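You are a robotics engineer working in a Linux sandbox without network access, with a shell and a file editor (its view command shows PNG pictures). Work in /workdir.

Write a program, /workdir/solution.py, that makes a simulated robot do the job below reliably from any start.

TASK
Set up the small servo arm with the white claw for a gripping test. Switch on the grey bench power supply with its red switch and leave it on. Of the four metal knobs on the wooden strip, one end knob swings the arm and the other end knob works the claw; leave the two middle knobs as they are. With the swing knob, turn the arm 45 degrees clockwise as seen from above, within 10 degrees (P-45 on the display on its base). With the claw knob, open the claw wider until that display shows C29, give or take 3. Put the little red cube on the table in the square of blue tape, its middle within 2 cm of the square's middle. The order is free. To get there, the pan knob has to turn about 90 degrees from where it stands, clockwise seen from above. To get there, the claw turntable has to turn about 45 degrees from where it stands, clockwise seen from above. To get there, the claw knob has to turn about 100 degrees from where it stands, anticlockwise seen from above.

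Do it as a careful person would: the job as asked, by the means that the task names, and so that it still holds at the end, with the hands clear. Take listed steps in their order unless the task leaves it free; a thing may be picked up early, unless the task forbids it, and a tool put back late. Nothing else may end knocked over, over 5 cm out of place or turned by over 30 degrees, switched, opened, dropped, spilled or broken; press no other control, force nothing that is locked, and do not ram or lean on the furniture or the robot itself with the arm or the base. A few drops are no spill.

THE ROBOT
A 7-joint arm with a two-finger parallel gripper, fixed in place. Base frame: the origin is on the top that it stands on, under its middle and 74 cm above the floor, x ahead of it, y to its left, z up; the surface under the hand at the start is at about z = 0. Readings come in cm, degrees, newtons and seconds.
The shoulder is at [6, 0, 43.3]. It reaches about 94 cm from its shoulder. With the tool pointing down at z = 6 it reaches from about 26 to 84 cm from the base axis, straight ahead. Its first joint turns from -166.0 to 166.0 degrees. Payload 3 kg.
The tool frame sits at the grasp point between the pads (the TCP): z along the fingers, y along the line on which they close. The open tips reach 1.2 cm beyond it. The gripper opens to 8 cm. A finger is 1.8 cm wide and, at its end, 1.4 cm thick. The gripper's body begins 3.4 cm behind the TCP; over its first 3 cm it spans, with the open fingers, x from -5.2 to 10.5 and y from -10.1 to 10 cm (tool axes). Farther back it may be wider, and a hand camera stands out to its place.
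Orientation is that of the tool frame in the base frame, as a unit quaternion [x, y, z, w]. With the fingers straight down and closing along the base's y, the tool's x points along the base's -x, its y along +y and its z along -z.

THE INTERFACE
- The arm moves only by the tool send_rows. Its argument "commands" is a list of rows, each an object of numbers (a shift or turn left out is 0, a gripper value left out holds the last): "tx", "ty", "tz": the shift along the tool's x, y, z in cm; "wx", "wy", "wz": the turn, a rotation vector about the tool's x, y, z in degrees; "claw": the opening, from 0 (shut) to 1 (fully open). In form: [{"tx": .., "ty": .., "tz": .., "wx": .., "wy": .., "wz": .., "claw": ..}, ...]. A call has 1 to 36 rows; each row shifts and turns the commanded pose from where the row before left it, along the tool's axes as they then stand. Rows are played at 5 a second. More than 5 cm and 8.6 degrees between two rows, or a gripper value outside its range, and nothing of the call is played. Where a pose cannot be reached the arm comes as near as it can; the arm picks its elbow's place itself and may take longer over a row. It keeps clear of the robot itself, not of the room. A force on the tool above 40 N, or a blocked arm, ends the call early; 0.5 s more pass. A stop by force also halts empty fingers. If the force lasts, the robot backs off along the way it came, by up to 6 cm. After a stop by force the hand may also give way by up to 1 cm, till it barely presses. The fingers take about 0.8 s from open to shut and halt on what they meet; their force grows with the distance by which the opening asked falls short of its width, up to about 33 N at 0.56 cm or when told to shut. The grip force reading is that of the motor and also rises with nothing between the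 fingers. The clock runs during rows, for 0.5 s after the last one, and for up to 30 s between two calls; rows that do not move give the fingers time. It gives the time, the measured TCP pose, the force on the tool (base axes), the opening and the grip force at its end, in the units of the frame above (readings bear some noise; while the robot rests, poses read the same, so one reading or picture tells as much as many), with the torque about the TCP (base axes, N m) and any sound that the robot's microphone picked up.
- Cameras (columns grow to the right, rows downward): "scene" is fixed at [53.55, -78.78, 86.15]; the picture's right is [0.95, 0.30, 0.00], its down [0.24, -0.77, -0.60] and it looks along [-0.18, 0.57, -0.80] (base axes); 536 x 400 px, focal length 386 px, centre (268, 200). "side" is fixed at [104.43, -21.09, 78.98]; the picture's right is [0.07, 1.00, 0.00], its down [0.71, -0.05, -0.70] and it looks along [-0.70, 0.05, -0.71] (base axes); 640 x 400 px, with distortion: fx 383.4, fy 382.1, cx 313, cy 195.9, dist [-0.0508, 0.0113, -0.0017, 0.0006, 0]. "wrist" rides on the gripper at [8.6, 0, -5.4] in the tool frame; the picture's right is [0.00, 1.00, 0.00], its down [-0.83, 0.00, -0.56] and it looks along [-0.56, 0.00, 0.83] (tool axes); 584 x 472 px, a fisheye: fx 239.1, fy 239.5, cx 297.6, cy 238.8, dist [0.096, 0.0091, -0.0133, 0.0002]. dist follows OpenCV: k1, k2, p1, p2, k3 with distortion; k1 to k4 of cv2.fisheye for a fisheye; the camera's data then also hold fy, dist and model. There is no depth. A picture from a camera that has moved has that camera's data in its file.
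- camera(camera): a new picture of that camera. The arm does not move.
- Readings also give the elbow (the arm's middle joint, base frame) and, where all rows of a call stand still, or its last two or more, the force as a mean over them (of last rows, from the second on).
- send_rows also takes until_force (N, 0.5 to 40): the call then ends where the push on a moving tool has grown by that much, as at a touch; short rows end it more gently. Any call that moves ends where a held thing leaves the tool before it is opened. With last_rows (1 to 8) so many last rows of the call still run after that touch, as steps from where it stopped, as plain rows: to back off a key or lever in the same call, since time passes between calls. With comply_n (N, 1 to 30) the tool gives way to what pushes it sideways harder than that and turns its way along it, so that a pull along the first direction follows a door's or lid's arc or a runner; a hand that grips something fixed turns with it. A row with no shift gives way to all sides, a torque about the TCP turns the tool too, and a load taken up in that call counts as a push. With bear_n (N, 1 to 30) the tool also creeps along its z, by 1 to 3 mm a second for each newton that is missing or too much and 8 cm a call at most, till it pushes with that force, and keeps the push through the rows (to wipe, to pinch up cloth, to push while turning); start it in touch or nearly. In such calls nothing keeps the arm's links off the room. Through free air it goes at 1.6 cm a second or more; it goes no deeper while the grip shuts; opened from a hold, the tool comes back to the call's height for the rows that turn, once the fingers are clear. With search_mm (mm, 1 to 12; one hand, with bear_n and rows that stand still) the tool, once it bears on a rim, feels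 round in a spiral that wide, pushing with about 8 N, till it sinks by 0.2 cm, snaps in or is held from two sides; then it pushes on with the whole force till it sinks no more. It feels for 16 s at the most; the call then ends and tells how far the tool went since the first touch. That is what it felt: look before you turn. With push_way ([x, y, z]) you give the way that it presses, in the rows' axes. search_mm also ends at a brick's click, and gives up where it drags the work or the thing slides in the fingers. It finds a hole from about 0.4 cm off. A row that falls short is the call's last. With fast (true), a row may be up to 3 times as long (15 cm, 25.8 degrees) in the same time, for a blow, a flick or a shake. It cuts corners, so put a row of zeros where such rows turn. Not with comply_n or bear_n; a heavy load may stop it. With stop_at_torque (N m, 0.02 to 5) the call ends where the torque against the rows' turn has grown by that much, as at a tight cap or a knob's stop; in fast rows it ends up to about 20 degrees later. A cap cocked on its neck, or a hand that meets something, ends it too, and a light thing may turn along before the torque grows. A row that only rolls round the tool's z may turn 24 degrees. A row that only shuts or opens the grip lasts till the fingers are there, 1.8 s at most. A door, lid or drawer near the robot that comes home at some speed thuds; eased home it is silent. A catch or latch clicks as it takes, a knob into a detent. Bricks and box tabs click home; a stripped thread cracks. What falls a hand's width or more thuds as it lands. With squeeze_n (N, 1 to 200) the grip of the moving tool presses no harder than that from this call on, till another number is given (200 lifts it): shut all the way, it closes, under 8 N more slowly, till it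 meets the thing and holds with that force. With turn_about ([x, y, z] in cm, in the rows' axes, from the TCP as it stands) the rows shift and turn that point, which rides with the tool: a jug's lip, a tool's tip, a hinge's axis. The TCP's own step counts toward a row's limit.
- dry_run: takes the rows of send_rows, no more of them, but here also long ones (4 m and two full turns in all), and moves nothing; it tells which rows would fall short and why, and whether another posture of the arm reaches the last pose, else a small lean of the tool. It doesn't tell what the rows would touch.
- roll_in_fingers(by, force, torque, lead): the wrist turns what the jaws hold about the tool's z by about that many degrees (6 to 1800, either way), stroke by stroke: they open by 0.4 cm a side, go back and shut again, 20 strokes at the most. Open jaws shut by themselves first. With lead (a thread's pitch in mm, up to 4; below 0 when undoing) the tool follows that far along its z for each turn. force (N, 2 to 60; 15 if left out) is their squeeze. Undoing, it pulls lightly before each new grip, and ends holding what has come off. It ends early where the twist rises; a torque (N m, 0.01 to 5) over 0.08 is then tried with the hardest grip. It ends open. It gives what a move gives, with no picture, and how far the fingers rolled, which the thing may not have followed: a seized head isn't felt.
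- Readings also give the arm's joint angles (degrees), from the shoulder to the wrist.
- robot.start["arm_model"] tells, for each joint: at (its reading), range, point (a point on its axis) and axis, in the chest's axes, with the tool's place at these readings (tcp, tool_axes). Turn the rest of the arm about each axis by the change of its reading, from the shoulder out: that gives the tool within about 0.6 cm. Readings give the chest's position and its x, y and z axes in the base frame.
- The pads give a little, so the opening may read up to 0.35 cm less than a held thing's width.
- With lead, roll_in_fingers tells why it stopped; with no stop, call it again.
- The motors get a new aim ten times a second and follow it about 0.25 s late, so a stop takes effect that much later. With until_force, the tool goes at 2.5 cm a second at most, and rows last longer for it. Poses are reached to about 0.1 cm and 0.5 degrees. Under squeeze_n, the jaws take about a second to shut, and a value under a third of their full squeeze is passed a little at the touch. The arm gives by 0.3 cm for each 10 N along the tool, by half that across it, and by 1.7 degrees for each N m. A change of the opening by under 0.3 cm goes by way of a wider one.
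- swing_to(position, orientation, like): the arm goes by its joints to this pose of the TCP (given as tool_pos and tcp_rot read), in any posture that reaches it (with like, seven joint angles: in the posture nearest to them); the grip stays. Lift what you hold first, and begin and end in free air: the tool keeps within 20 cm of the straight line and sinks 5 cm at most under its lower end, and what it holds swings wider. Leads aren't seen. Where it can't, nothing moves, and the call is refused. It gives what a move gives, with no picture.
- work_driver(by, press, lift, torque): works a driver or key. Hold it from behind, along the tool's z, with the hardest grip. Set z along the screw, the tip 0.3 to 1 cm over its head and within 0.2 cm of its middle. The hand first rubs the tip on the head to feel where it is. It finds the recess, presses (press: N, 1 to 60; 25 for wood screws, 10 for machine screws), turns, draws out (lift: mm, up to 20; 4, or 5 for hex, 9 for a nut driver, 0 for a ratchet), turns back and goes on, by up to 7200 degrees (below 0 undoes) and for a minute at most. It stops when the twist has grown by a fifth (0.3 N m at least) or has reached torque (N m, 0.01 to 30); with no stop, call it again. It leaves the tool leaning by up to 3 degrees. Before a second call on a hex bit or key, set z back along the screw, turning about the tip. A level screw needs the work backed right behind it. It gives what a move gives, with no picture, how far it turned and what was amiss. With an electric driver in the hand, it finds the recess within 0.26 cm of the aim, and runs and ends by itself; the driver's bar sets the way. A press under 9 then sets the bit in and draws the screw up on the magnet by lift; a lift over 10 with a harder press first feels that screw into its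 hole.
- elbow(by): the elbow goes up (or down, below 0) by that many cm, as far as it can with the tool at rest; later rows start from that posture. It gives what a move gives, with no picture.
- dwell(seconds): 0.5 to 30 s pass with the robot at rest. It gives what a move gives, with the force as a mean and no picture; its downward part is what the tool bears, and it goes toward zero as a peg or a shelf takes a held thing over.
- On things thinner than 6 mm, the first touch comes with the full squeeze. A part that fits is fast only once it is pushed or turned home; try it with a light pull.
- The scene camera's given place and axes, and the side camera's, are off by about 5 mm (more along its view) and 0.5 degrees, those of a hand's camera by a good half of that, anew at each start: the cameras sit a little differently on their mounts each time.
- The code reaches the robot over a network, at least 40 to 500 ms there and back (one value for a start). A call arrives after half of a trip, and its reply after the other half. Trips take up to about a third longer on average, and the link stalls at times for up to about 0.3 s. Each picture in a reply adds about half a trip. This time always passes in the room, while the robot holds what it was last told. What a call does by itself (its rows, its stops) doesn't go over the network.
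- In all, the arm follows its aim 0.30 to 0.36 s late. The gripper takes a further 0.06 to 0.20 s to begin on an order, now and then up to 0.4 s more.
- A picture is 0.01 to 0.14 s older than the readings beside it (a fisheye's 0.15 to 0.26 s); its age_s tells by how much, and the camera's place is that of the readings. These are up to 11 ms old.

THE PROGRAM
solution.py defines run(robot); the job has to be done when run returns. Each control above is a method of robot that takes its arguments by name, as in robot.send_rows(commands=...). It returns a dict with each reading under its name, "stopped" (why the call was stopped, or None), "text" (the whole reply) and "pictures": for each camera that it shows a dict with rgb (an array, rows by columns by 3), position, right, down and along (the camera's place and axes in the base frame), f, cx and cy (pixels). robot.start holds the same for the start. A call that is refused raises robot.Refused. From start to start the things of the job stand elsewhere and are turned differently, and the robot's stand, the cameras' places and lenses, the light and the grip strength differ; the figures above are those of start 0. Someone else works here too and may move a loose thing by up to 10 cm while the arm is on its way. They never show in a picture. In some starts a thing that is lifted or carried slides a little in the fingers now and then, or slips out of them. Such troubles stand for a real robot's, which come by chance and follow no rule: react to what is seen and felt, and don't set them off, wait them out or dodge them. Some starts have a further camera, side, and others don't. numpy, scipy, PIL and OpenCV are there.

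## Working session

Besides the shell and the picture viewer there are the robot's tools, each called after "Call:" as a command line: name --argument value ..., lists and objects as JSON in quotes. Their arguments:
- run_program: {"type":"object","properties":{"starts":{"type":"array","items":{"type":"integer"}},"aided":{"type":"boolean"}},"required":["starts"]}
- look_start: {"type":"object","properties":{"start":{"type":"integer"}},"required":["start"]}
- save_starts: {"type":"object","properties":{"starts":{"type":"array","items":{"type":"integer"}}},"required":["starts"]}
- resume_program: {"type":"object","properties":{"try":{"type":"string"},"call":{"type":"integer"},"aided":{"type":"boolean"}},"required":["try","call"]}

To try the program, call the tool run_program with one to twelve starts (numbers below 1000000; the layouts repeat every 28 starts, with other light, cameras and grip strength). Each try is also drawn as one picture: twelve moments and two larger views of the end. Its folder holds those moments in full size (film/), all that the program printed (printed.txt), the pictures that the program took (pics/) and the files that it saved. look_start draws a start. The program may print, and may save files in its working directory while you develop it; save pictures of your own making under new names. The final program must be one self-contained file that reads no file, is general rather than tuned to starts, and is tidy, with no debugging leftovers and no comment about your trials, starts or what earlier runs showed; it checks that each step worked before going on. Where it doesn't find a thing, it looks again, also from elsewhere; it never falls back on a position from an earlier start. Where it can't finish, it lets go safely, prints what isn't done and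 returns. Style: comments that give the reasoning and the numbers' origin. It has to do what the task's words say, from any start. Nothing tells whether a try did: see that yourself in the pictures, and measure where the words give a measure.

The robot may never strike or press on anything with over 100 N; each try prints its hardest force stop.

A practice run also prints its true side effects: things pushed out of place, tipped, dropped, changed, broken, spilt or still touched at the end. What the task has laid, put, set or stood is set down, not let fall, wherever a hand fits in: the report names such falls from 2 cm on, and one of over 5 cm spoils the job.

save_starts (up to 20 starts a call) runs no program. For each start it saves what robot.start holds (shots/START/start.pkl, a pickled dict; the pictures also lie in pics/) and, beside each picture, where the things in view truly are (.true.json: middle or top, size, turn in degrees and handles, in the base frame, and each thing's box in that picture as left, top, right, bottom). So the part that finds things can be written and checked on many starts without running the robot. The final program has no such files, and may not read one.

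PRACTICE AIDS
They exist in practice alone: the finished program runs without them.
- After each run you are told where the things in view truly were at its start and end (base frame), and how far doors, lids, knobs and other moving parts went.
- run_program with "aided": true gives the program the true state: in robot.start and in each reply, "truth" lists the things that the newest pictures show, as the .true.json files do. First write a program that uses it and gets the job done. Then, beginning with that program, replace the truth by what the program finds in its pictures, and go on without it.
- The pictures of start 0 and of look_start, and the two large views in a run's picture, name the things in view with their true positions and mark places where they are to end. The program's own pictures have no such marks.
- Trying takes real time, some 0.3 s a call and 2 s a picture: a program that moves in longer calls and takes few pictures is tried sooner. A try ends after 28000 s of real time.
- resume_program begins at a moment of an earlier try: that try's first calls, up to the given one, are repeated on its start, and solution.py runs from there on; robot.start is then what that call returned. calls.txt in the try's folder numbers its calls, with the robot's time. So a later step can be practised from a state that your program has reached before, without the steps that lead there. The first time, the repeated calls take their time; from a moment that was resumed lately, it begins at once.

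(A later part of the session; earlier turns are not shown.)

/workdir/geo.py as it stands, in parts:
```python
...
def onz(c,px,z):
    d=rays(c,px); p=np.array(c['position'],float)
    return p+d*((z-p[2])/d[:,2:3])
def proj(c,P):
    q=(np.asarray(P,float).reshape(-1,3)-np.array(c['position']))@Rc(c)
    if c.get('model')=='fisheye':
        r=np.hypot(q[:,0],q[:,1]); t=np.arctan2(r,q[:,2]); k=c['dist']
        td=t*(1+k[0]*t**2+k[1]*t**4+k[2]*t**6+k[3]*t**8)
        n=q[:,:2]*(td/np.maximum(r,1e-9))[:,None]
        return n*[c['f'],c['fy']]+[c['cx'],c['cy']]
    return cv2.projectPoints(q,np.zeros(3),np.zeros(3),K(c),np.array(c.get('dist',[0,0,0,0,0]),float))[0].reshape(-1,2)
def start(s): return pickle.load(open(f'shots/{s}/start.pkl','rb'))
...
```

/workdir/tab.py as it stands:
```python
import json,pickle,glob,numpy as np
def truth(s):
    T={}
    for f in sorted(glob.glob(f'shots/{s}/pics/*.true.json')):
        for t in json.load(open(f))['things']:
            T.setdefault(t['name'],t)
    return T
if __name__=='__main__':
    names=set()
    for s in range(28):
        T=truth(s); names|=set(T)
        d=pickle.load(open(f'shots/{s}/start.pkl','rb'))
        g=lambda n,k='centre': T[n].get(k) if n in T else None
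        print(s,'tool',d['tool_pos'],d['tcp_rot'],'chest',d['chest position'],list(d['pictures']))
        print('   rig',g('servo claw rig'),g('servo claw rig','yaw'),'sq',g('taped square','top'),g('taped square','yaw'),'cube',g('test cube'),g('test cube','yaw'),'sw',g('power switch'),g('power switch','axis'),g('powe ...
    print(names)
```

View /workdir/v/a.png

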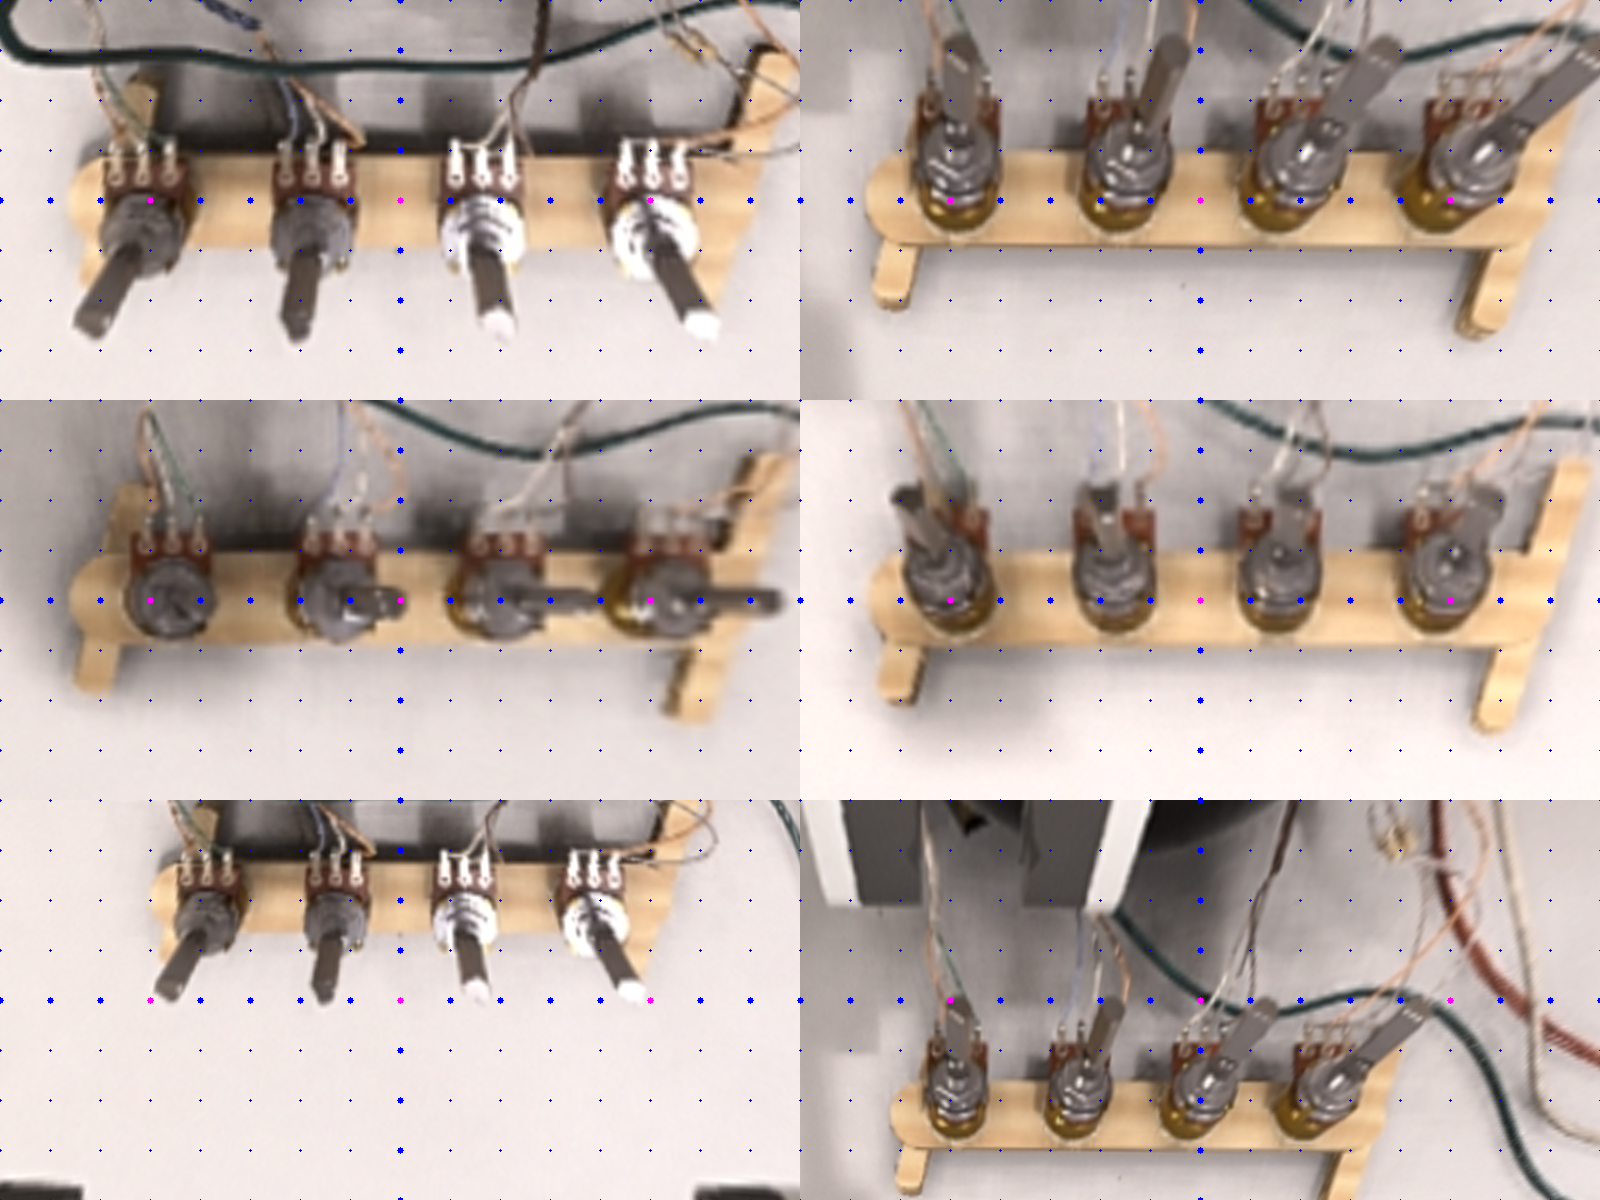

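View /workdir/v/b.png

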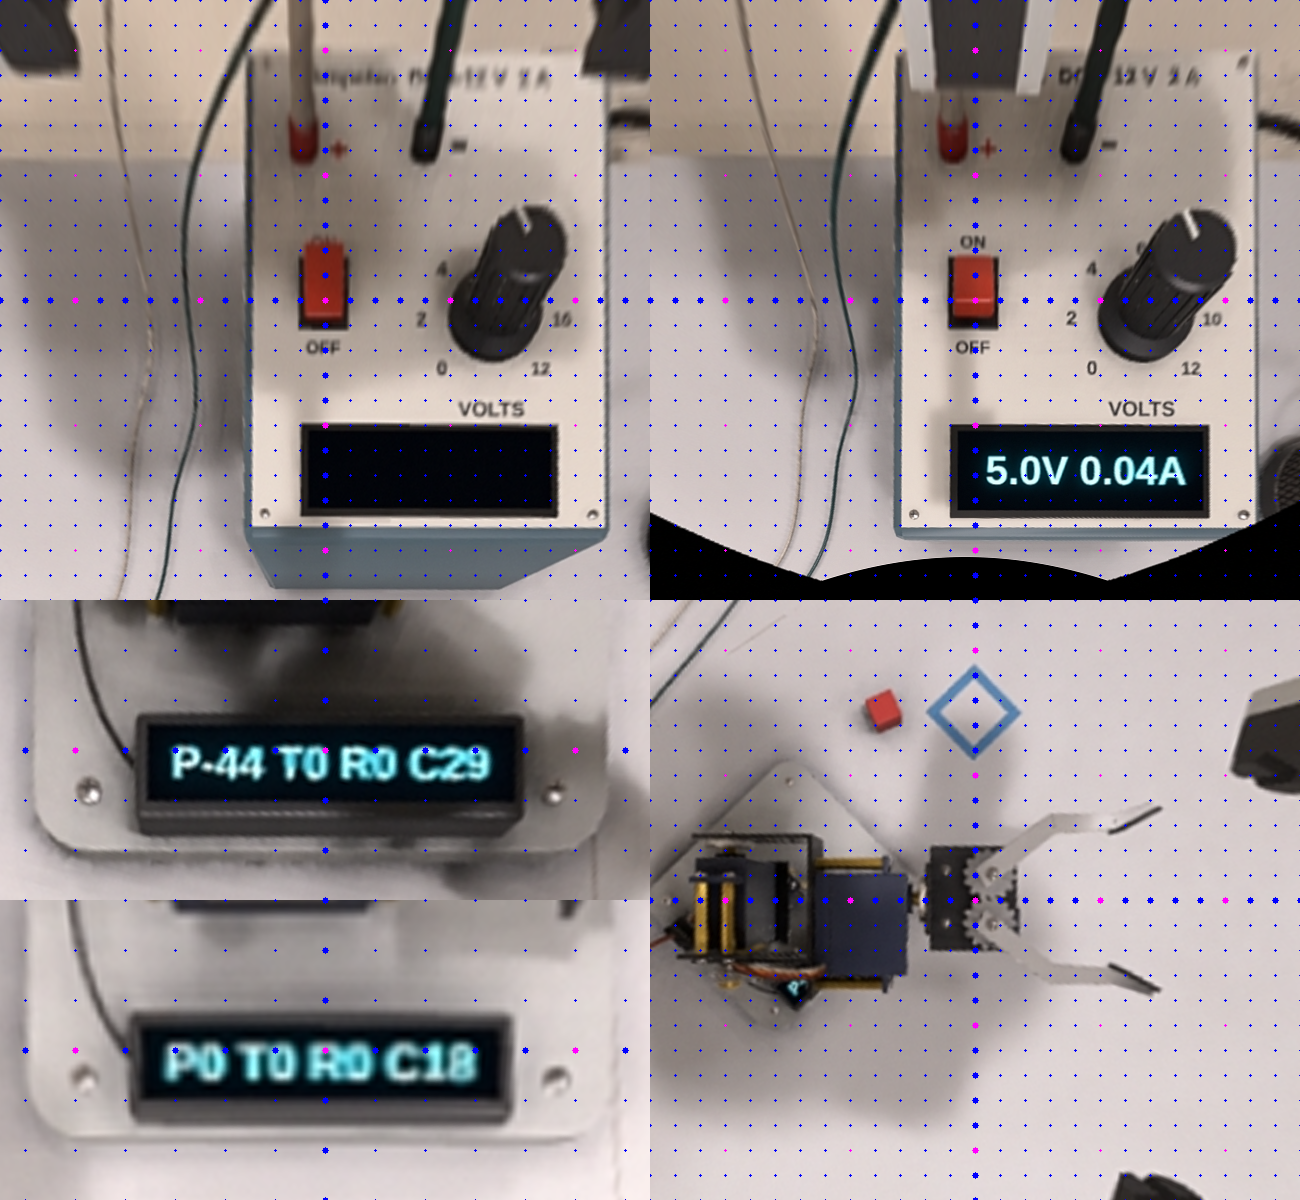

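```bash
cd /workdir; cat > t6.py <<'EOF'
from geo import *
from tab import truth
np.set_printoptions(suppress=True,precision=2,linewidth=220)
def bench(s):
    T=truth(s)['taped square']; a=np.radians(T['yaw']); R=np.array([[np.cos(a),-np.sin(a),0],[np.sin(a),np.cos(a),0],[0,0,1]])
    return lambda p:(np.array(p,float)-[61.8,-30.5,0])@R.T+T['top']
def white(rgb):
    f=rgb.reshape(-1,3)[::7].astype(float); m=f.max(1); sat=(m-f.min(1))/(m+1)
    k=(m>np.percentile(m,45))&(m<253); f=f[k]; sat=sat[k]
    return np.median(f[sat<=np.percentile(sat,60)],0)
def best(c,P,fn,r):
    u=proj(c,P)[0]; x,y=int(u[0]),int(u[1]); H,W=c['rgb'].shape[:2]
    if not(r<x<W-r and r<y<H-r): return None
    w=white(c['rgb']); l=np.log((c['rgb'][y-r:y+r+1,x-r:x+r+1].reshape(-1,3)+10.)/(w+10))
    k=np.argsort(-fn(l))[3]; l=l[k]; return np.array([l[0]-l[1],l[1]-l[2],l[1]])
if __name__=='__main__':
  for s in range(0,28):
    B=bench(s); d=start(s)['pictures']; c=d['scene']
    print(s,white(c['rgb']),'cube',best(c,truth(s)['test cube']['centre'],lambda l:l[:,0]-l[:,1],8),'tape',best(c,B([61.8,-30.5,0]),lambda l:l[:,2]-l[:,0],10),'wood',best(c,B([17.6,-36.4,0.6]),lambda l:l[:,1]*1.5-l[:,2],6),'brown',best(c,B([-3,-27,0.3]),lambda l:l[:,1]*1.5-l[:,2],4),'wall',best(c,B([45,20,8]),lambda l:l[:,1],3),'tab',best(c,B([35,-40,0]),lambda l:l[:,1],3))
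EOF
python3 t6.py
```

```text
0 [200. 199. 201.] cube [ 1.06  0.01 -1.88] tape [-0.39 -0.29 -0.84] wood [ 0.1   0.18 -0.01] brown [ 0.13  0.1  -0.47] wall [-0.01  0.01  0.23] tab [-0.   -0.01  0.02]
1 [222. 212. 205.] cube [ 1.2   0.16 -2.04] tape [-0.39 -0.26 -0.42] wood [ 0.11  0.2  -0.25] brown [ 0.04  0.05 -0.24] wall [ 0.06  0.1  -0.08] tab [-0.01  0.01  0.05]
2 [233. 224. 221.] cube [ 1.04  0.1  -1.12] tape [-0.32 -0.24 -0.42] wood [-0.04  0.14  0.12] brown [ 0.06  0.13 -0.37] wall [0.01 0.1  0.07] tab [-0.01 -0.    0.05]
3 [200. 193. 192.] cube [ 1.39  0.24 -2.18] tape [-0.36 -0.26 -0.42] wood [ 0.42  1.12 -1.62] brown [ 0.03  0.09 -1.51] wall [ 0.01  0.03 -0.1 ] tab [-0.01 -0.    0.18]
4 [209. 183. 166.] cube [ 1.17  0.12 -1.8 ] tape [-0.37 -0.26 -0.43] wood [ 0.43  0.96 -1.5 ] brown [ 0.05  0.11 -0.49] wall [0.06 0.1  0.02] tab [0.   0.   0.04]
5 [191. 190. 191.] cube [ 1.01  0.06 -1.71] tape [-0.3  -0.24 -0.52] wood [ 0.14  0.26 -0.57] brown [ 0.06  0.12 -0.74] wall [ 0.12  0.42 -0.22] tab [0.  0.  0.1]
6 [247. 231. 217.] cube [ 1.03  0.1  -1.39] tape [-0.39 -0.26 -0.29] wood [ 0.07  0.22 -0.04] brown [ 0.02  0.06 -0.09] wall [0.02 0.09 0.01] tab [-0.06 -0.05  0.09]
7 [208. 202. 202.] cube [ 0.97  0.07 -1.09] tape [-0.34 -0.25 -0.44] wood [ 0.09  0.17 -0.06] brown [ 0.04  0.07 -0.14] wall [0.04 0.1  0.05] tab [-0.01  0.    0.03]
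8 [215. 206. 205.] cube [ 1.07  0.1  -1.71] tape [-0.26 -0.22 -0.59] wood [ 0.14  0.26 -0.15] brown [ 0.25  0.48 -0.84] wall [ 0.01 -0.   -0.81] tab [-0.   -0.   -0.02]
9 [211. 210. 211.] cube [ 1.    0.08 -1.2 ] tape [-0.25 -0.22 -0.48] wood [ 0.13  0.21 -0.13] brown [ 0.14  0.11 -0.54] wall [ 0.05  0.08 -0.12] tab [-0.01 -0.    0.03]
10 [201. 193. 182.] cube [ 0.96  0.08 -1.14] tape [-0.39 -0.26 -0.56] wood [ 0.15  0.27 -0.23] brown [0.03 0.05 0.08] wall [0.05 0.1  0.01] tab [ 0.   -0.    0.03]
11 [224. 213. 203.] cube [ 1.02  0.11 -1.67] tape [-0.31 -0.25 -0.47] wood [ 0.12  0.23 -0.12] brown [ 0.06  0.08 -0.34] wall [ 0.06  0.1  -0.06] tab [-0.01  0.01  0.06]
12 [237. 220. 207.] cube [ 0.88  0.06 -0.96] tape [-0.25 -0.21 -0.46] wood [ 0.14  0.24 -0.18] brown [ 0.08  0.08 -0.23] wall [ 0.05  0.1  -0.04] tab [-0.   -0.    0.02]
13 [223. 217. 218.] cube [ 1.01  0.09 -1.18] tape [-0.3  -0.24 -0.72] wood [ 0.15  0.27 -0.59] brown [-0.03  0.02  0.15] wall [ 0.05  0.1  -0.1 ] tab [-0.    0.    0.02]
14 [208. 194. 187.] cube [ 1.14  0.13 -1.63] tape [-0.35 -0.26 -0.49] wood [ 0.32  1.03 -1.31] brown [ 0.03  0.04 -0.09] wall [ 0.06  0.1  -0.01] tab [-0.    0.    0.05]
15 [198. 185. 179.] cube [ 0.83  0.05 -0.93] tape [-0.29 -0.23 -0.46] wood [ 0.14  0.26 -0.11] brown [ 0.05  0.08 -0.49] wall [ 0.05  0.1  -0.02] tab [-0.    0.01  0.07]
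16 [220. 212. 219.] cube [ 1.    0.03 -1.67] tape [-0.39 -0.3  -0.56] wood [-0.04  0.03  0.18] brown [ 0.03  0.06 -0.08] wall [ 0.05  0.1  -0.04] tab [ 0.   -0.01  0.04]
17 [218. 200. 195.] cube [ 0.93  0.08 -1.06] tape [-0.32 -0.23 -0.49] wood [ 0.11  0.2  -0.08] brown [0.03 0.06 0.  ] wall [ 0.06  0.09 -0.08] tab [-0.01  0.01  0.05]
18 [244. 226. 213.] cube [ 0.88  0.08 -0.95] tape [-0.31 -0.23 -0.47] wood [ 0.13  0.24 -0.13] brown [0.02 0.03 0.02] wall [ 0.05  0.1  -0.05] tab [-0.01  0.    0.03]
19 [213. 207. 195.] cube [ 0.99  0.08 -1.15] tape [-0.35 -0.25 -0.45] wood [ 0.14  0.23 -0.17] brown [ 0.05  0.09 -0.45] wall [ 0.06  0.1  -0.19] tab [-0.01  0.    0.04]
20 [233. 228. 224.] cube [ 1.07  0.1  -1.48] tape [-0.39 -0.27 -0.38] wood [0.07 0.2  0.02] brown [-0.02  0.02  0.1 ] wall [0.05 0.1  0.02] tab [-0.01 -0.    0.09]
21 [222. 221. 218.] cube [ 0.96  0.08 -1.45] tape [-0.25 -0.22 -0.54] wood [ 0.11  0.22 -0.08] brown [0.   0.01 0.05] wall [ 0.06  0.09 -0.12] tab [-0.   -0.01  0.02]
22 [209. 212. 212.] cube [ 1.03  0.07 -1.14] tape [-0.38 -0.28 -0.41] wood [ 0.14  0.23 -0.5 ] brown [ 0.04  0.1  -0.76] wall [0.04 0.08 0.02] tab [-0.   -0.01  0.05]
23 [213. 205. 199.] cube [ 1.    0.08 -1.15] tape [-0.28 -0.23 -0.42] wood [ 0.13  0.23 -0.19] brown [-0.    0.05  0.12] wall [0.04 0.1  0.01] tab [-0.   -0.    0.07]
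24 [219. 213. 214.] cube [ 1.09  0.07 -1.6 ] tape [-0.27 -0.23 -0.56] wood [ 0.1   0.19 -0.01] brown [ 0.03  0.09 -1.54] wall [ 0.04  0.09 -0.  ] tab [-0.01 -0.    0.04]
25 [213. 195. 179.] cube [ 1.01  0.09 -1.15] tape [-0.35 -0.24 -0.42] wood [ 0.33  0.95 -1.25] brown [ 0.04  0.05 -0.39] wall [ 0.06  0.09 -0.12] tab [-0.   -0.    0.02]
26 [219. 206. 199.] cube [ 1.07  0.13 -1.2 ] tape [-0.33 -0.25 -0.43] wood [ 0.12  0.23 -0.18] brown [ 0.08  0.07 -1.25] wall [ 0.06  0.09 -0.09] tab [-0.01  0.    0.02]
27 [216. 206. 199.] cube [ 0.97  0.07 -1.06] tape [-0.27 -0.22 -0.48] wood [ 0.14  0.23 -0.21] brown [ 0.04  0.06 -0.07] wall [ 0.06  0.1  -0.  ] tab [ 0.   -0.    0.05]
```

```bash
mkdir -p /workdir/src; cd /workdir; cat > src/a_head.py <<'EOF'
"""Set up the servo arm with the white claw for a gripping test.

The supply is switched on first, because the rig only follows its knobs, and only shows its
angles, under power. The end knobs are then turned until the rig's display shows the wanted
values, and the cube is put into the taped square once the claw no longer hangs over it.

Every thing is found by laying a small model of its shape and colours over the pictures: roughly
from afar, then exactly from close by with the hand camera. Units are cm, degrees and newtons.
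A "pose" is (x, y, heading) on the table. Sizes were measured on the things themselves.
"""
import itertools
from collections import namedtuple

import cv2
import numpy as np
from scipy.ndimage import map_coordinates, maximum_filter
from scipy.spatial.transform import Rotation

# The task's figures. It allows 10 degrees, 3 counts and 2 cm; about a third of that is accepted.
WANTED = {"P": -45, "C": 29}
CLOSE_ENOUGH = {"P": 3, "C": 1}
CUBE_CLOSE_ENOUGH = 0.6
# Degrees of knob, anticlockwise from above, per count: 90 for P 0 to -45, 100 for C 17.5 to 29.
KNOB_PER_COUNT = {"P": 2.0, "C": 8.7}


class Unfinished(Exception):
    """A step that could not be done."""


# ---------------------------------------------------------------------------------- geometry

def placed(poses, points):
    """Points given in a thing's own frame, in the base frame, for one pose or many."""
    poses = np.asarray(poses, float)
    points = np.asarray(points, float)
    if points.ndim > 1:
        poses = poses[..., None, :]
    cos, sin = np.cos(np.radians(poses[..., 2])), np.sin(np.radians(poses[..., 2]))
    x, y, z = np.moveaxis(points, -1, 0)
    return np.stack([poses[..., 0] + cos * x - sin * y,
                     poses[..., 1] + sin * x + cos * y, z + 0 * cos], -1)


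def own_frame(pose, points):
    """Base frame points in the frame of a thing at this pose."""
    return placed((0, 0, -pose[2]), np.asarray(points, float) - (pose[0], pose[1], 0))


def grid(*axes):
    """All combinations of the given values, one to a row."""
    return np.stack(np.meshgrid(*axes, indexing="ij"), -1).reshape(-1, len(axes)).astype(float)


def outline(left, right, front, back, z, count=7):
    """Points along the four sides of a level rectangle."""
    xs, ys = (np.linspace(a, b, count + 2)[1:-1] for a, b in ((left, right), (front, back)))
    return np.vstack([grid(xs, [front, back], [z]), grid([left, right], ys, [z])])


def circle(x, y, z, radius, count=12):
    turn = np.linspace(0, 2 * np.pi, count, endpoint=False)
    return np.c_[x + radius * np.cos(turn), y + radius * np.sin(turn), np.full(count, z)]


def wrapped(angle, period=360):
    return (angle + period / 2) % period - period / 2


def apart(a, b):
    """Distance on the table between two points or poses."""
    return float(np.hypot(a[0] - b[0], a[1] - b[1]))


def bearing(start, end):
    return float(np.degrees(np.arctan2(end[1] - start[1], end[0] - start[0])))


def hand_turned(facing, lean=0.0):
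    """Fingers down, the camera's side toward the heading `facing`; lean raises that side."""
    return Rotation.from_euler("ZY", [facing - 180, 180 + lean], degrees=True)


Box = namedtuple("Box", "pose low high")


def gap(boxes, points):
    """Distance from each point to the nearest of the boxes, below zero inside one."""
    gaps = []
    for box in boxes:
        inside = own_frame(box.pose, points)
        over = np.maximum(np.subtract(box.low, inside), inside - box.high)
        gaps.append(np.linalg.norm(np.maximum(over, 0), axis=-1) + np.minimum(over.max(-1), 0))
    return np.min(gaps, axis=0)


def climb(score, start, steps, rounds=5):
    """The best value of three parameters, by ever finer grids; score rates many at once."""
    best, offsets = np.array(start, float), grid(*[range(-2, 3)] * 3) * steps
    for _ in range(rounds):
        scores = score(best + offsets)
        # The tiny pull to the middle keeps a flat top from making the answer wander.
        index = np.argmax(scores - 1e-7 * np.abs(offsets / steps).sum(1))
        best, offsets = best + offsets[index], offsets / 2
    return best, float(scores[index])

EOF
cat > src/b_view.py <<'EOF'

# ---------------------------------------------------------------------------------- pictures

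# The hand camera's place and axes (right, down, along) in the tool frame, from the robot's data.
CAMERA_PLACE = np.array([8.62, 0.0, -5.48])
CAMERA_AXES = np.array([[0, 1, 0], [-0.827, 0, -0.5625], [-0.5625, 0, 0.827]]).T


def ramp(values, zero, one):
    return np.clip((values - zero) / (one - zero), 0, 1)


def colour_maps(rgb):
    """How much each pixel looks like each material, from 0 to 1.

    Colours are log ratios to the bare table, which is the commonest bright neutral colour in any
    picture; that takes out exposure and colour cast. On this scale (red over green, green over
    blue) the red plastic is (1.0, 0.1), the wood (0.13, 0.24), the wall (0.05, 0.1), the tape
    (-0.33, -0.25) and the displays' light (-0.5, -0.05). Shadows are no darker than -0.6.
    """
    pixels = rgb.reshape(-1, 3)[::7].astype(float)
    peak = pixels.max(1)
    bright = pixels[(peak >= np.percentile(peak, 45)) & (peak < 253)]
    if len(bright) < 100:
        bright = pixels
    spread = np.ptp(bright, axis=1) / (bright.max(1) + 1)
    table = np.median(bright[spread <= np.percentile(spread, 60)], axis=0)
    smooth = cv2.GaussianBlur(rgb.astype(np.float32), (0, 0), 0.7)
    red, light, blue = np.moveaxis(np.log((smooth + 10) / (table + 10)), -1, 0)
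    warm, yellow = red - light, light - blue
    return {
        "light": light,
        "green": rgb[..., 1] / table[1],
        "dark": ramp(light, -0.6, -1.3),
        "red": ramp(warm - yellow, 0.25, 0.75),
        "wood": ramp(yellow, 0.08, 0.2) * ramp(warm, 0.45, 0.3) * ramp(light, -0.95, -0.65),
        "tape": ramp(-warm, 0.05, 0.25) * ramp(-yellow, 0.08, 0.18) * ramp(light, -1.3, -1.0),
        "glow": ramp(-warm, 0.05, 0.3) * ramp(yellow, -0.25, -0.15) * ramp(light, -1.4, -0.6),
        "clutter": ramp(light, -0.55, -0.8),
    }


class View:
    """One picture with its camera. mount_error is the hand camera's, in the tool frame."""

    def __init__(self, picture, mount_error=None):
        self.picture = picture
        self.eye = np.array(picture["position"], float)
        self.axes = np.array([picture[name] for name in ("right", "down", "along")], float).T
        self.maps = colour_maps(picture["rgb"])
        self.on_hand = mount_error is not None
        self.tool_axes = self.axes @ CAMERA_AXES.T
        if self.on_hand:
            self.eye += self.tool_axes @ mount_error

    def project(self, points):
        """Column and row of each point, and whether the picture covers it."""
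        camera = self.picture
        x, y, z = np.moveaxis((points - self.eye) @ self.axes, -1, 0)
        k = np.r_[camera.get("dist", []), np.zeros(5)]
        off_axis = np.arctan2(np.hypot(x, y), z)
        if camera.get("model") == "fisheye":
            bent = off_axis * np.polyval([k[3], k[2], k[1], k[0], 1], off_axis ** 2)
            scale = bent / np.maximum(np.hypot(x, y), 1e-9)
            u, v = x * scale, y * scale
        else:
            x, y = x / np.maximum(z, 1), y / np.maximum(z, 1)
            r2 = np.minimum(x * x + y * y, 4)
            scale = np.polyval([k[4], k[1], k[0], 1], r2)
            u = x * scale + 2 * k[2] * x * y + k[3] * (r2 + 2 * x * x)
            v = y * scale + 2 * k[3] * x * y + k[2] * (r2 + 2 * y * y)
        column = camera["cx"] + camera["f"] * u
        row = camera["cy"] + camera.get("fy", camera["f"]) * v
        rows, columns = camera["rgb"].shape[:2]
        # The fisheye's image circle ends 62 degrees off its axis.
        covered = ((off_axis < np.radians(60)) & (column > 0) & (column < columns - 1)
                   & (row > 0) & (row < rows - 1))
        if self.on_hand:
            # The gripper's body hides all that lies over 68 degrees from the fingers' way.
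            ray = (points - self.eye) @ self.tool_axes
            covered &= -ray[..., 0] < 2.5 * ray[..., 2]
        return column, row, covered

    def sample(self, name, points):
        """A colour map's values at these points (0 where not covered), and which are covered."""
        column, row, covered = self.project(points)
        values = np.zeros(covered.shape)
        values[covered] = map_coordinates(self.maps[name], [row[covered], column[covered]], order=1)
        return values, covered

    def sees_past(self, boxes, points):
        """Whether the line of sight to each point is free of the boxes (under 14 cm high)."""
        way = self.eye - points
        steps = np.arange(0.5, 14, 0.7)[:, None, None] / way[:, 2:]
        return gap(boxes, points + steps * way).min(0) > 0


def find_mount_error(picture, opening):
    """How far the hand camera really sits from its given place, and how well that fits (to 1).

    It is off by up to 6 mm, as much as a knob is thick. The dark pads are in every picture at
    known places, so the camera is shifted until their four outer edges fall into place.
    """
    view = View(picture, np.zeros(3))
    inside, outside = [], []
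    back = opening / 2 + 0.86
    for side, u in itertools.product((1, -1), np.linspace(0.15, 0.85, 6)):
        for point, outward in (((0.89, back + 0.02 - 0.5 * u, 0.78), (0, 0, 0.1)),
                               ((0.89, back - 0.02 + 0.04 * u, 1.38 * u - 0.6), (0, 0.07, 0)),
                               ((0.89 - 1.86 * u, back - 0.02, -0.6), (0, 0.07, 0)),
                               ((-0.97, back - 0.02 - 0.5 * u, -0.6), (-0.14, 0, 0))):
            inside.append(np.subtract(point, outward) * (1, side, 1))
            outside.append(np.add(point, outward) * (1, side, 1))

    def contrast(errors):
        dark, light = (view.sample("light", view.eye + (np.array(points) - CAMERA_PLACE
                                                        - errors[:, None]) @ view.tool_axes.T)[0]
                       for points in (inside, outside))
        return np.tanh((light - dark) / 0.6).mean(1)

    errors = grid(*[np.arange(-1, 1.01, 0.1)] * 3)
    return climb(contrast, errors[np.argmax(contrast(errors))], 0.04, rounds=3)

EOF
cat > src/c_things.py <<'EOF'

# ---------------------------------------------------------------------------------- the things

class Thing:
    """A thing's look, as groups of points in its own frame: (colour map, weight, points).

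    The weights are such that a perfect match scores 1 and bare table 0. The search starts from
    blobs of the `mark` colour, about `size` wide at `height`, which may be any of the `anchors`.
    A match counts from `enough` on.
    """

    def __init__(self, name, mark, size, height, groups, enough, period=360, anchors=(0,)):
        self.name, self.mark, self.size, self.height = name, mark, size, height
        self.groups = [(colour, weight, np.vstack(points)) for colour, weight, *points in groups]
        self.enough, self.period, self.anchors = enough, period, anchors

    def score(self, view, poses):
        total, in_view = 0.0, True
        for colour, weight, points in self.groups:
            values, covered = view.sample(colour, placed(poses, points))
            total = total + weight * values.sum(-1) / np.maximum(covered.sum(-1), 1)
            in_view = in_view & (covered.mean(-1) > 0.35)
        return np.where(in_view, total, -1)

    def fit(self, view, pose):
        """The best pose near the given one, and its score."""
        turn = 4 if self.period == 360 else 10
        return climb(lambda poses: self.score(view, poses), pose, (0.3, 0.3, turn))

    def search(self, view, middle, radius):
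        """All matches within `radius` of `middle` as (score, pose), the best first."""
        step = 0.4
        across = np.arange(-radius - 5, radius + 5, step)
        ground = grid(middle[0] + across, middle[1] + across, [self.height])
        marks = view.sample(self.mark, ground)[0].reshape(len(across), -1).astype(np.float32)
        blur = self.size / step / 2.5
        blobs = cv2.GaussianBlur(marks, (0, 0), blur) - cv2.GaussianBlur(marks, (0, 0), 2.5 * blur)
        peaks = np.flatnonzero((blobs == maximum_filter(blobs, 5)) & (blobs > 0.03))
        starts = []
        for x, y, _ in ground[peaks[np.argsort(-blobs.flat[peaks])][:60]]:
            heading, anchor = grid(np.arange(0, self.period, 6), self.anchors).T
            poses = np.c_[x - anchor * np.cos(np.radians(heading)),
                          y - anchor * np.sin(np.radians(heading)), heading]
            scores = self.score(view, poses)
            starts.append((scores.max(), poses[np.argmax(scores)]))
        matches = []
        for _, pose in sorted(starts, key=lambda start: -start[0])[:6]:
            # Long things look much the same from their other end, so both ways round are fitted.
            ways = [pose, pose + (0, 0, 180)] if self.period == 360 else [pose]
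            pose, score = max((self.fit(view, way) for way in ways), key=lambda fit: fit[1])
            if score >= self.enough and apart(pose, middle) < radius:
                matches.append((score, pose))
        return sorted(matches, key=lambda match: -match[0])


# The supply: origin in the rocker's middle, y toward its ON end and the back of the bench. The
# panel is 7.8 high, with the black display in front and the voltage dial to the right.
PANEL = 7.8
SUPPLY_DISPLAY = grid(np.linspace(0.2, 8.2, 41), np.linspace(-7.4, -6.2, 7), [PANEL])
SUPPLY = Thing("power supply", "red", 1.8, 8.3, [
    ("red", 0.3, grid([-0.5, 0, 0.5], [-0.5, 0, 0.5], [8.4])),
    ("red", -0.6, circle(0, 0, PANEL, 2.6)),
    ("dark", 0.5, outline(-0.75, 9.1, -8.45, -5.2, PANEL)),
    ("dark", 0.2, circle(6.7, -0.7, PANEL, 1.4)),
    ("dark", -0.5, outline(-1.15, 9.5, -8.85, -4.8, PANEL)),
    ("dark", -0.5, grid([-2, 2, 3], [-3.8, -2, 0, 2], [PANEL]), grid([10.3], [-7, -5], [PANEL])),
], enough=0.55)

# The rig's lit display: origin in its middle, x along the text. The arm's axis is behind it.
DISPLAY_TOP = 1.4
RIG_AXIS = np.array([0, 4.05, 0])
DISPLAY = Thing("rig's display", "glow", 3.0, DISPLAY_TOP, [
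    ("glow", 1.0, grid(np.linspace(-3, 3, 25), [-0.2, 0, 0.2], [DISPLAY_TOP])),
    ("dark", 0.5, outline(-3.55, 3.55, -0.7, 0.7, DISPLAY_TOP)),
    ("dark", 0.15, grid([-1.5, 0, 1.5], [3.5, 4.5], [3])),
    ("glow", -1.5, outline(-3.55, 3.55, -0.7, 0.7, DISPLAY_TOP)),
    ("dark", -0.5, grid(np.linspace(-4, 4, 5), [-3, -4.5], [0]), grid([-5, 5], [-1], [0.3])),
], enough=0.6)

# The strip: origin between the middle knobs, y toward the solder tags and their wires. It is
# 1.84 wide and 0.7 high, on two cross sticks; the knobs' bodies are 1.7 wide and 1.8 high.
KNOBS_ALONG = np.array([-4.8, -1.6, 1.6, 4.8])
BETWEEN_KNOBS = (np.array([-3.2, 0, 3.2])[:, None] + [-0.4, 0, 0.4]).ravel()
STRIP = Thing("knob strip", "wood", 1.6, 0.7, [
    ("wood", 0.75, grid(BETWEEN_KNOBS, [-0.75, 0, 0.75], [0.7])),
    ("wood", 0.25, [(-6.3, 0, 0.7), (-6.05, -1.4, 0.55), (6.1, -1.4, 0.55), (5.85, -2.1, 0.55),
                    (7.1, 1.6, 0.55), (7.3, 2.3, 0.55)]),
    ("wood", -0.6, *[circle(x, 0, z, 0.72, 8) for x in KNOBS_ALONG for z in (1.1, 1.7)]),
    ("wood", -0.4, grid(np.linspace(-4.8, 4.8, 13), [-1.15], [0.6]),
     grid(BETWEEN_KNOBS, [1.15], [0.7]), [(-6.9, 0, 0.7), (7.4, -0.5, 0.55)]),
    ("wood", -0.6, grid(np.linspace(-4, 4, 5), [-2, -3], [0]), grid([-8, 8.5], [-1.5, 0], [0])),
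    ("dark", 0.1, grid(KNOBS_ALONG, [1.05], [1.5])),
], enough=0.45, anchors=(-3.2, 0, 3.2))

# The tape runs from 1.4 to 1.95 off the square's middle.
SQUARE = Thing("taped square", "tape", 3.8, 0.0, [
    ("tape", 1.0, outline(-1.58, 1.58, -1.58, 1.58, 0), outline(-1.78, 1.78, -1.78, 1.78, 0)),
    ("tape", -0.7, outline(-1.15, 1.15, -1.15, 1.15, 0)),
    ("tape", -0.7, outline(-2.25, 2.25, -2.25, 2.25, 0)),
], enough=0.45, period=90)

# The cube is 1.6 wide. Points just inside its edges are red from wherever it is seen; the ring
# round it tells it from the red lead and the pliers' handles.
CUBE_EDGES = grid(*[[-0.72, -0.36, 0, 0.36, 0.72]] * 3)
CUBE_EDGES = CUBE_EDGES[(np.abs(CUBE_EDGES) > 0.7).sum(1) >= 2] + (0, 0, 0.8)
CUBE = Thing("red cube", "red", 1.8, 0.8, [
    ("red", 1.0, CUBE_EDGES),
    ("red", -3.0, circle(0, 0, 0.8, 2.9, 36)),
], enough=0.5, period=90)

EOF
cat > t7.py <<'EOF'
import sys,time
exec(''.join(open(f'src/{n}.py').read() for n in ['a_head','b_view','c_things']))
from geo import start
from tab import truth
np.set_printoptions(suppress=True,precision=2,linewidth=220)
def truths(s):
    T=truth(s%28); q=T['taped square']; P=(q['top'][0],q['top'][1],q['yaw'])
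    B=lambda x,y,a:np.r_[placed(P,(x-61.8,y+30.5,0))[:2],a+P[2]]
    return {'power supply':B(76.8,1.2,0),'knob strip':B(11.85,-39.68,38.3),'taped square':B(61.8,-30.5,0),"rig's display":B(46.5,-34.55,0),'red cube':np.r_[T['test cube']['centre'][:2],T['test cube']['yaw']]}
if __name__=='__main__':
  things=[globals()[n] for n in sys.argv[1:]]
  for th in things: th.enough=0.2
  for s in range(28):
    d=start(s); t0=time.time(); me,q=find_mount_error(d['pictures']['wrist'],d['width'])
    V={k:View(p,me if k=='wrist' else None) for k,p in d['pictures'].items()}
    for th in things:
        out=''
        for k,v in V.items():
            M=th.search(v,(6,0),95); tr=truths(s)[th.name]
            good=[m for m in M if apart(m[1],tr)<3]; bad=[m for m in M if apart(m[1],tr)>=3]
            out+=f' | {k[:2]} '+(f'{good[0][0]:.2f} e{apart(good[0][1],tr):.1f} {wrapped(good[0][1][2]-tr[2],th.period):4.0f}' if good else '      -       ')+(f' F{bad[0][0]:.2f} {bad[0][1][:2].round()}' if bad else '').ljust(18)
        print(f'{s:2d}',th.name[:6],out,f'{time.time()-t0:.1f}s')
EOF
python3 t7.py SUPPLY; python3 t7.py STRIP
```

```text
 0 power   | sc 0.79 e0.2    1 F0.29 [ 91. -35.] | wr 0.71 e0.5    1 F0.39 [ 81. -26.] | si 0.86 e0.4    0 F0.27 [ 69. -45.] 0.5s
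 1 power   | sc 0.49 e0.8  -70 F0.35 [ 62. -27.] | wr       -                          | si 0.65 e1.2    1 F0.40 [ 59. -35.] 0.5s
 2 power   | sc 0.80 e0.5   -1 F0.30 [ 74. -47.] | wr 0.55 e0.6    0 F0.25 [ 60. -36.] | si 0.57 e0.5    2 F0.22 [ 90. -29.] 0.5s
 3 power   | sc 0.95 e0.8   -0 F0.33 [68. -9.]   | wr 0.52 e0.1   -2 F0.22 [55. -7.]   | si 0.87 e0.7   -0 F0.28 [ 63. -13.] 0.4s
 4 power   | sc 0.91 e0.7    0 F0.53 [ 54. -24.] | wr       -        F0.45 [ 44. -25.] | si 0.63 e0.7   -0 F0.38 [ 47. -25.] 0.5s
 5 power   | sc 0.92 e0.8   -0 F0.34 [ 70. -27.] | wr       -                          | si 0.73 e0.6    1 F0.37 [ 66. -36.] 0.5s
 6 power   | sc 0.91 e0.4   -0 F0.31 [41. 53.]   | wr 0.40 e0.5 -166 F0.26 [ 6. 66.]   | si 0.68 e0.6    1 F0.30 [48. 45.]   0.5s
 7 power   | sc 0.89 e0.4   -0 F0.35 [ 69. -28.] | wr       -        F0.22 [ 88. -31.] | si 0.62 e1.5    2 F0.34 [ 90. -42.] 0.5s
 8 power   | sc 0.72 e1.0    2 F0.33 [ 60. -22.] | wr       -                          | si 0.92 e0.4    0 F0.29 [ 66. -18.] 0.3s
 9 power   | sc 0.68 e0.8    1 F0.28 [ 63. -14.] | wr       -        F0.27 [ 45. -16.] | si 0.56 e1.6   -1 F0.31 [ 52. -17.] 0.3s
10 power   | sc 0.89 e0.6    0 F0.32 [ 75. -32.] | wr 0.53 e0.7   -0 F0.20 [ 64. -22.] | si 0.70 e1.6    1 F0.40 [ 93. -34.] 0.5s
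11 power   | sc 0.93 e0.2   -0 F0.31 [ 64. -34.] | wr 0.54 e0.3    0 F0.32 [ 54. -27.] | si 0.73 e0.2    0 F0.28 [ 63. -40.] 0.5s
12 power   | sc 0.70 e0.8    2 F0.26 [84. -5.]   | wr 0.66 e0.4    0 F0.25 [ 89. -27.] | si 0.76 e0.6    1 F0.38 [ 89. -38.] 0.5s
13 power   | sc 0.75 e1.5   -1 F0.28 [ 55. -17.] | wr 0.35 e0.5  176 F0.27 [ 45. -17.] | si 0.85 e0.9   -0 F0.33 [ 59. -20.] 0.5s
14 power   | sc 0.85 e0.6   -0 F0.30 [ 73. -20.] | wr 0.42 e0.5   -0                   | si 0.40 e1.1    2 F0.26 [ 71. -38.] 0.4s
15 power   | sc 0.81 e0.5   -0 F0.24 [ 63. -39.] | wr       -        F0.27 [ 50. -41.] | si       -        F0.21 [ 88. -33.] 0.3s
16 power   | sc 0.89 e1.0    0 F0.37 [ 62. -30.] | wr       -                          | si 0.43 e0.7    3 F0.29 [ 56. -46.] 0.4s
17 power   | sc 0.78 e1.0    0 F0.26 [ 70. -37.] | wr       -        F0.32 [ 54. -38.] | si 0.63 e0.4    1 F0.44 [ 89. -29.] 0.4s
18 power   | sc 0.75 e0.6   -1 F0.26 [ 46. -37.] | wr 0.50 e0.3    1 F0.24 [78. -6.]   | si 0.56 e2.1    1 F0.38 [ 85. -41.] 0.5s
19 power   | sc 0.90 e0.6   -0 F0.35 [ 73. -26.] | wr       -                          | si 0.71 e0.5    1 F0.24 [ 95. -29.] 0.4s
20 power   | sc 0.94 e1.5   -0 F0.31 [ 64. -25.] | wr 0.53 e0.4    2 F0.30 [76.  7.]   | si 0.44 e2.4    4 F0.53 [ 51. -41.] 0.4s
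21 power   | sc       -        F0.35 [-10.  70.] | wr 0.65 e0.3    1 F0.31 [ 6. 67.]   | si 0.87 e0.4   -0 F0.30 [35. 64.]   0.4s
22 power   | sc 0.49 e0.4  -80 F0.30 [ 69. -16.] | wr       -        F0.37 [ 53. -20.] | si 0.85 e0.2    1 F0.32 [ 92. -36.] 0.4s
23 power   | sc 0.81 e0.9   -0 F0.29 [ 78. -39.] | wr 0.57 e0.5   -1 F0.42 [ 64. -28.] | si 0.57 e0.9    2 F0.34 [ 82. -45.] 0.4s
24 power   | sc 0.65 e0.8    0 F0.29 [45. 53.]   | wr 0.64 e0.4   -0 F0.29 [23. 80.]   | si 0.92 e0.4   -1 F0.29 [41. 65.]   0.5s
25 power   | sc 0.86 e0.4   -0 F0.35 [ 75. -22.] | wr       -        F0.22 [ 57. -26.] | si 0.62 e0.6    0 F0.27 [ 95. -30.] 0.4s
26 power   | sc 0.56 e1.7    2 F0.35 [ 70. -43.] | wr 0.42 e0.3  147 F0.38 [ 63. -29.] | si 0.74 e1.2   -0 F0.36 [ 76. -33.] 0.4s
27 power   | sc 0.80 e1.2   -1 F0.27 [ 75. -36.] | wr       -        F0.32 [ 66. -32.] | si 0.59 e0.9    0 F0.29 [ 75. -50.] 0.4s
 0 knob s  | sc 0.64 e0.4   -0 F0.46 [ 15. -38.] | wr       -        F0.23 [ 56. -36.] | si 0.25 e2.0    9 F0.32 [18. 88.]   0.9s
 1 knob s  | sc 0.45 e1.0    0 F0.25 [-13. -21.] | wr       -        F0.66 [ 14. -38.] | si 0.61 e1.1   -0 F0.41 [ 14. -37.] 0.9s
 2 knob s  | sc 0.57 e1.2    2 F0.41 [ 95. -17.] | wr       -                          | si 0.47 e0.5   -1 F0.40 [ 10. -38.] 0.9s
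 3 knob s  | sc 0.33 e1.1   -0 F0.30 [-35.  53.] | wr       -                          | si 0.45 e0.7    0 F0.33 [ 14. -37.] 0.9s
 4 knob s  | sc 0.67 e0.9    0 F0.37 [  8. -41.] | wr 0.81 e0.2   -0 F0.56 [ 14. -37.] | si 0.76 e0.5   -1 F0.46 [  9. -41.] 1.0s
 5 knob s  | sc       -        F0.25 [ -5. -28.] | wr       -        F0.48 [ 15. -38.] | si 0.69 e0.3   -0 F0.42 [ 15. -38.] 1.0s
 6 knob s  | sc 0.45 e1.0    1 F0.25 [41. -1.]   | wr       -        F0.27 [ 33. -14.] | si 0.80 e0.5   -0 F0.47 [42. -1.]   0.9s
 7 knob s  | sc 0.42 e1.1    0                   | wr       -        F0.28 [ 58. -32.] | si 0.54 e1.2    0 F0.34 [  8. -42.] 0.9s
 8 knob s  | sc 0.80 e0.2    0 F0.54 [ 14. -38.] | wr 0.91 e0.1    0 F0.71 [ 14. -38.] | si 0.60 e0.2    0 F0.24 [26. 68.]   0.9s
 9 knob s  | sc 0.42 e2.4    2 F0.28 [ 17. -38.] | wr 0.83 e0.2    1 F0.48 [  9. -42.] | si 0.71 e0.9    0 F0.48 [ 14. -37.] 0.9s
10 knob s  | sc 0.58 e0.5    1 F0.41 [ 14. -37.] | wr       -        F0.26 [ 56. -48.] | si 0.65 e0.8   -0 F0.49 [ 15. -37.] 0.9s
11 knob s  | sc 0.28 e1.3   -1 F0.39 [-37.  73.] | wr       -        F0.22 [ 57. -39.] | si 0.55 e0.5    0 F0.38 [ 15. -38.] 0.9s
12 knob s  | sc 0.50 e0.6    1 F0.26 [32. 82.]   | wr       -        F0.22 [ 53. -37.] | si 0.72 e0.3   -0 F0.53 [ 14. -38.] 0.9s
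13 knob s  | sc 0.60 e1.1   -1 F0.45 [ 10. -39.] | wr       -        F0.25 [ 11. -36.] | si 0.61 e1.1   -2 F0.33 [ 88. -17.] 0.9s
14 knob s  | sc 0.57 e1.3    0 F0.37 [ 15. -38.] | wr       -                          | si 0.48 e0.7    1 F0.33 [ 14. -37.] 0.9s
15 knob s  | sc 0.65 e0.5    0 F0.45 [  9. -37.] | wr 0.80 e0.1    0 F0.59 [  9. -38.] | si 0.24 e2.6   -0 F0.24 [-14. -31.] 0.9s
16 knob s  | sc 0.66 e1.6    1 F0.45 [ 15. -37.] | wr 0.85 e0.2    1 F0.59 [ 14. -38.] | si 0.70 e1.3    1 F0.48 [ 15. -39.] 0.9s
17 knob s  | sc 0.54 e0.7    1 F0.38 [  9. -37.] | wr 0.87 e0.1   -0 F0.61 [  9. -38.] | si 0.59 e0.2    0 F0.49 [  9. -38.] 0.9s
18 knob s  | sc 0.53 e0.5    1 F0.38 [ 14. -37.] | wr       -        F0.24 [ 50. -41.] | si 0.74 e0.6    0 F0.51 [ 14. -37.] 0.9s
19 knob s  | sc 0.47 e1.3    0 F0.22 [  7. -45.] | wr 0.91 e0.1    0 F0.66 [ 14. -38.] | si 0.55 e0.7   -0 F0.43 [ 15. -38.] 0.9s
20 knob s  | sc 0.58 e1.6    1 F0.34 [  8. -41.] | wr       -                          | si 0.75 e1.0   -0 F0.45 [ 10. -43.] 1.0s
21 knob s  | sc 0.68 e1.6    0 F0.48 [36.  4.]   | wr       -        F0.22 [18. 83.]   | si 0.40 e0.8    1 F0.25 [44. -3.]   1.0s
22 knob s  | sc 0.41 e1.4    1 F0.26 [ 15. -39.] | wr 0.79 e0.2   -0 F0.56 [ 15. -38.] | si 0.66 e0.3   -1 F0.53 [ 14. -38.] 1.0s
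23 knob s  | sc 0.37 e2.6   -1 F0.27 [  3. -40.] | wr       -        F0.20 [ 46. -40.] | si 0.65 e0.4   -1 F0.43 [  9. -37.] 0.9s
24 knob s  | sc 0.70 e1.2   -0 F0.45 [41. -1.]   | wr       -        F0.21 [ 30. -15.] | si 0.46 e0.6    1                   0.9s
25 knob s  | sc 0.59 e0.3   -0 F0.27 [  8. -45.] | wr 0.93 e0.2    0 F0.69 [ 14. -38.] | si 0.61 e0.4   -1 F0.55 [ 14. -38.] 0.9s
26 knob s  | sc 0.71 e1.0   -2 F0.43 [  3. -42.] | wr       -        F0.24 [ 50. -34.] | si 0.38 e1.5    1 F0.41 [ 92. -20.] 0.9s
27 knob s  | sc 0.27 e2.1    0                   | wr       -        F0.21 [ 51. -35.] | si 0.56 e0.3   -1 F0.36 [ 15. -38.] 1.0s
```

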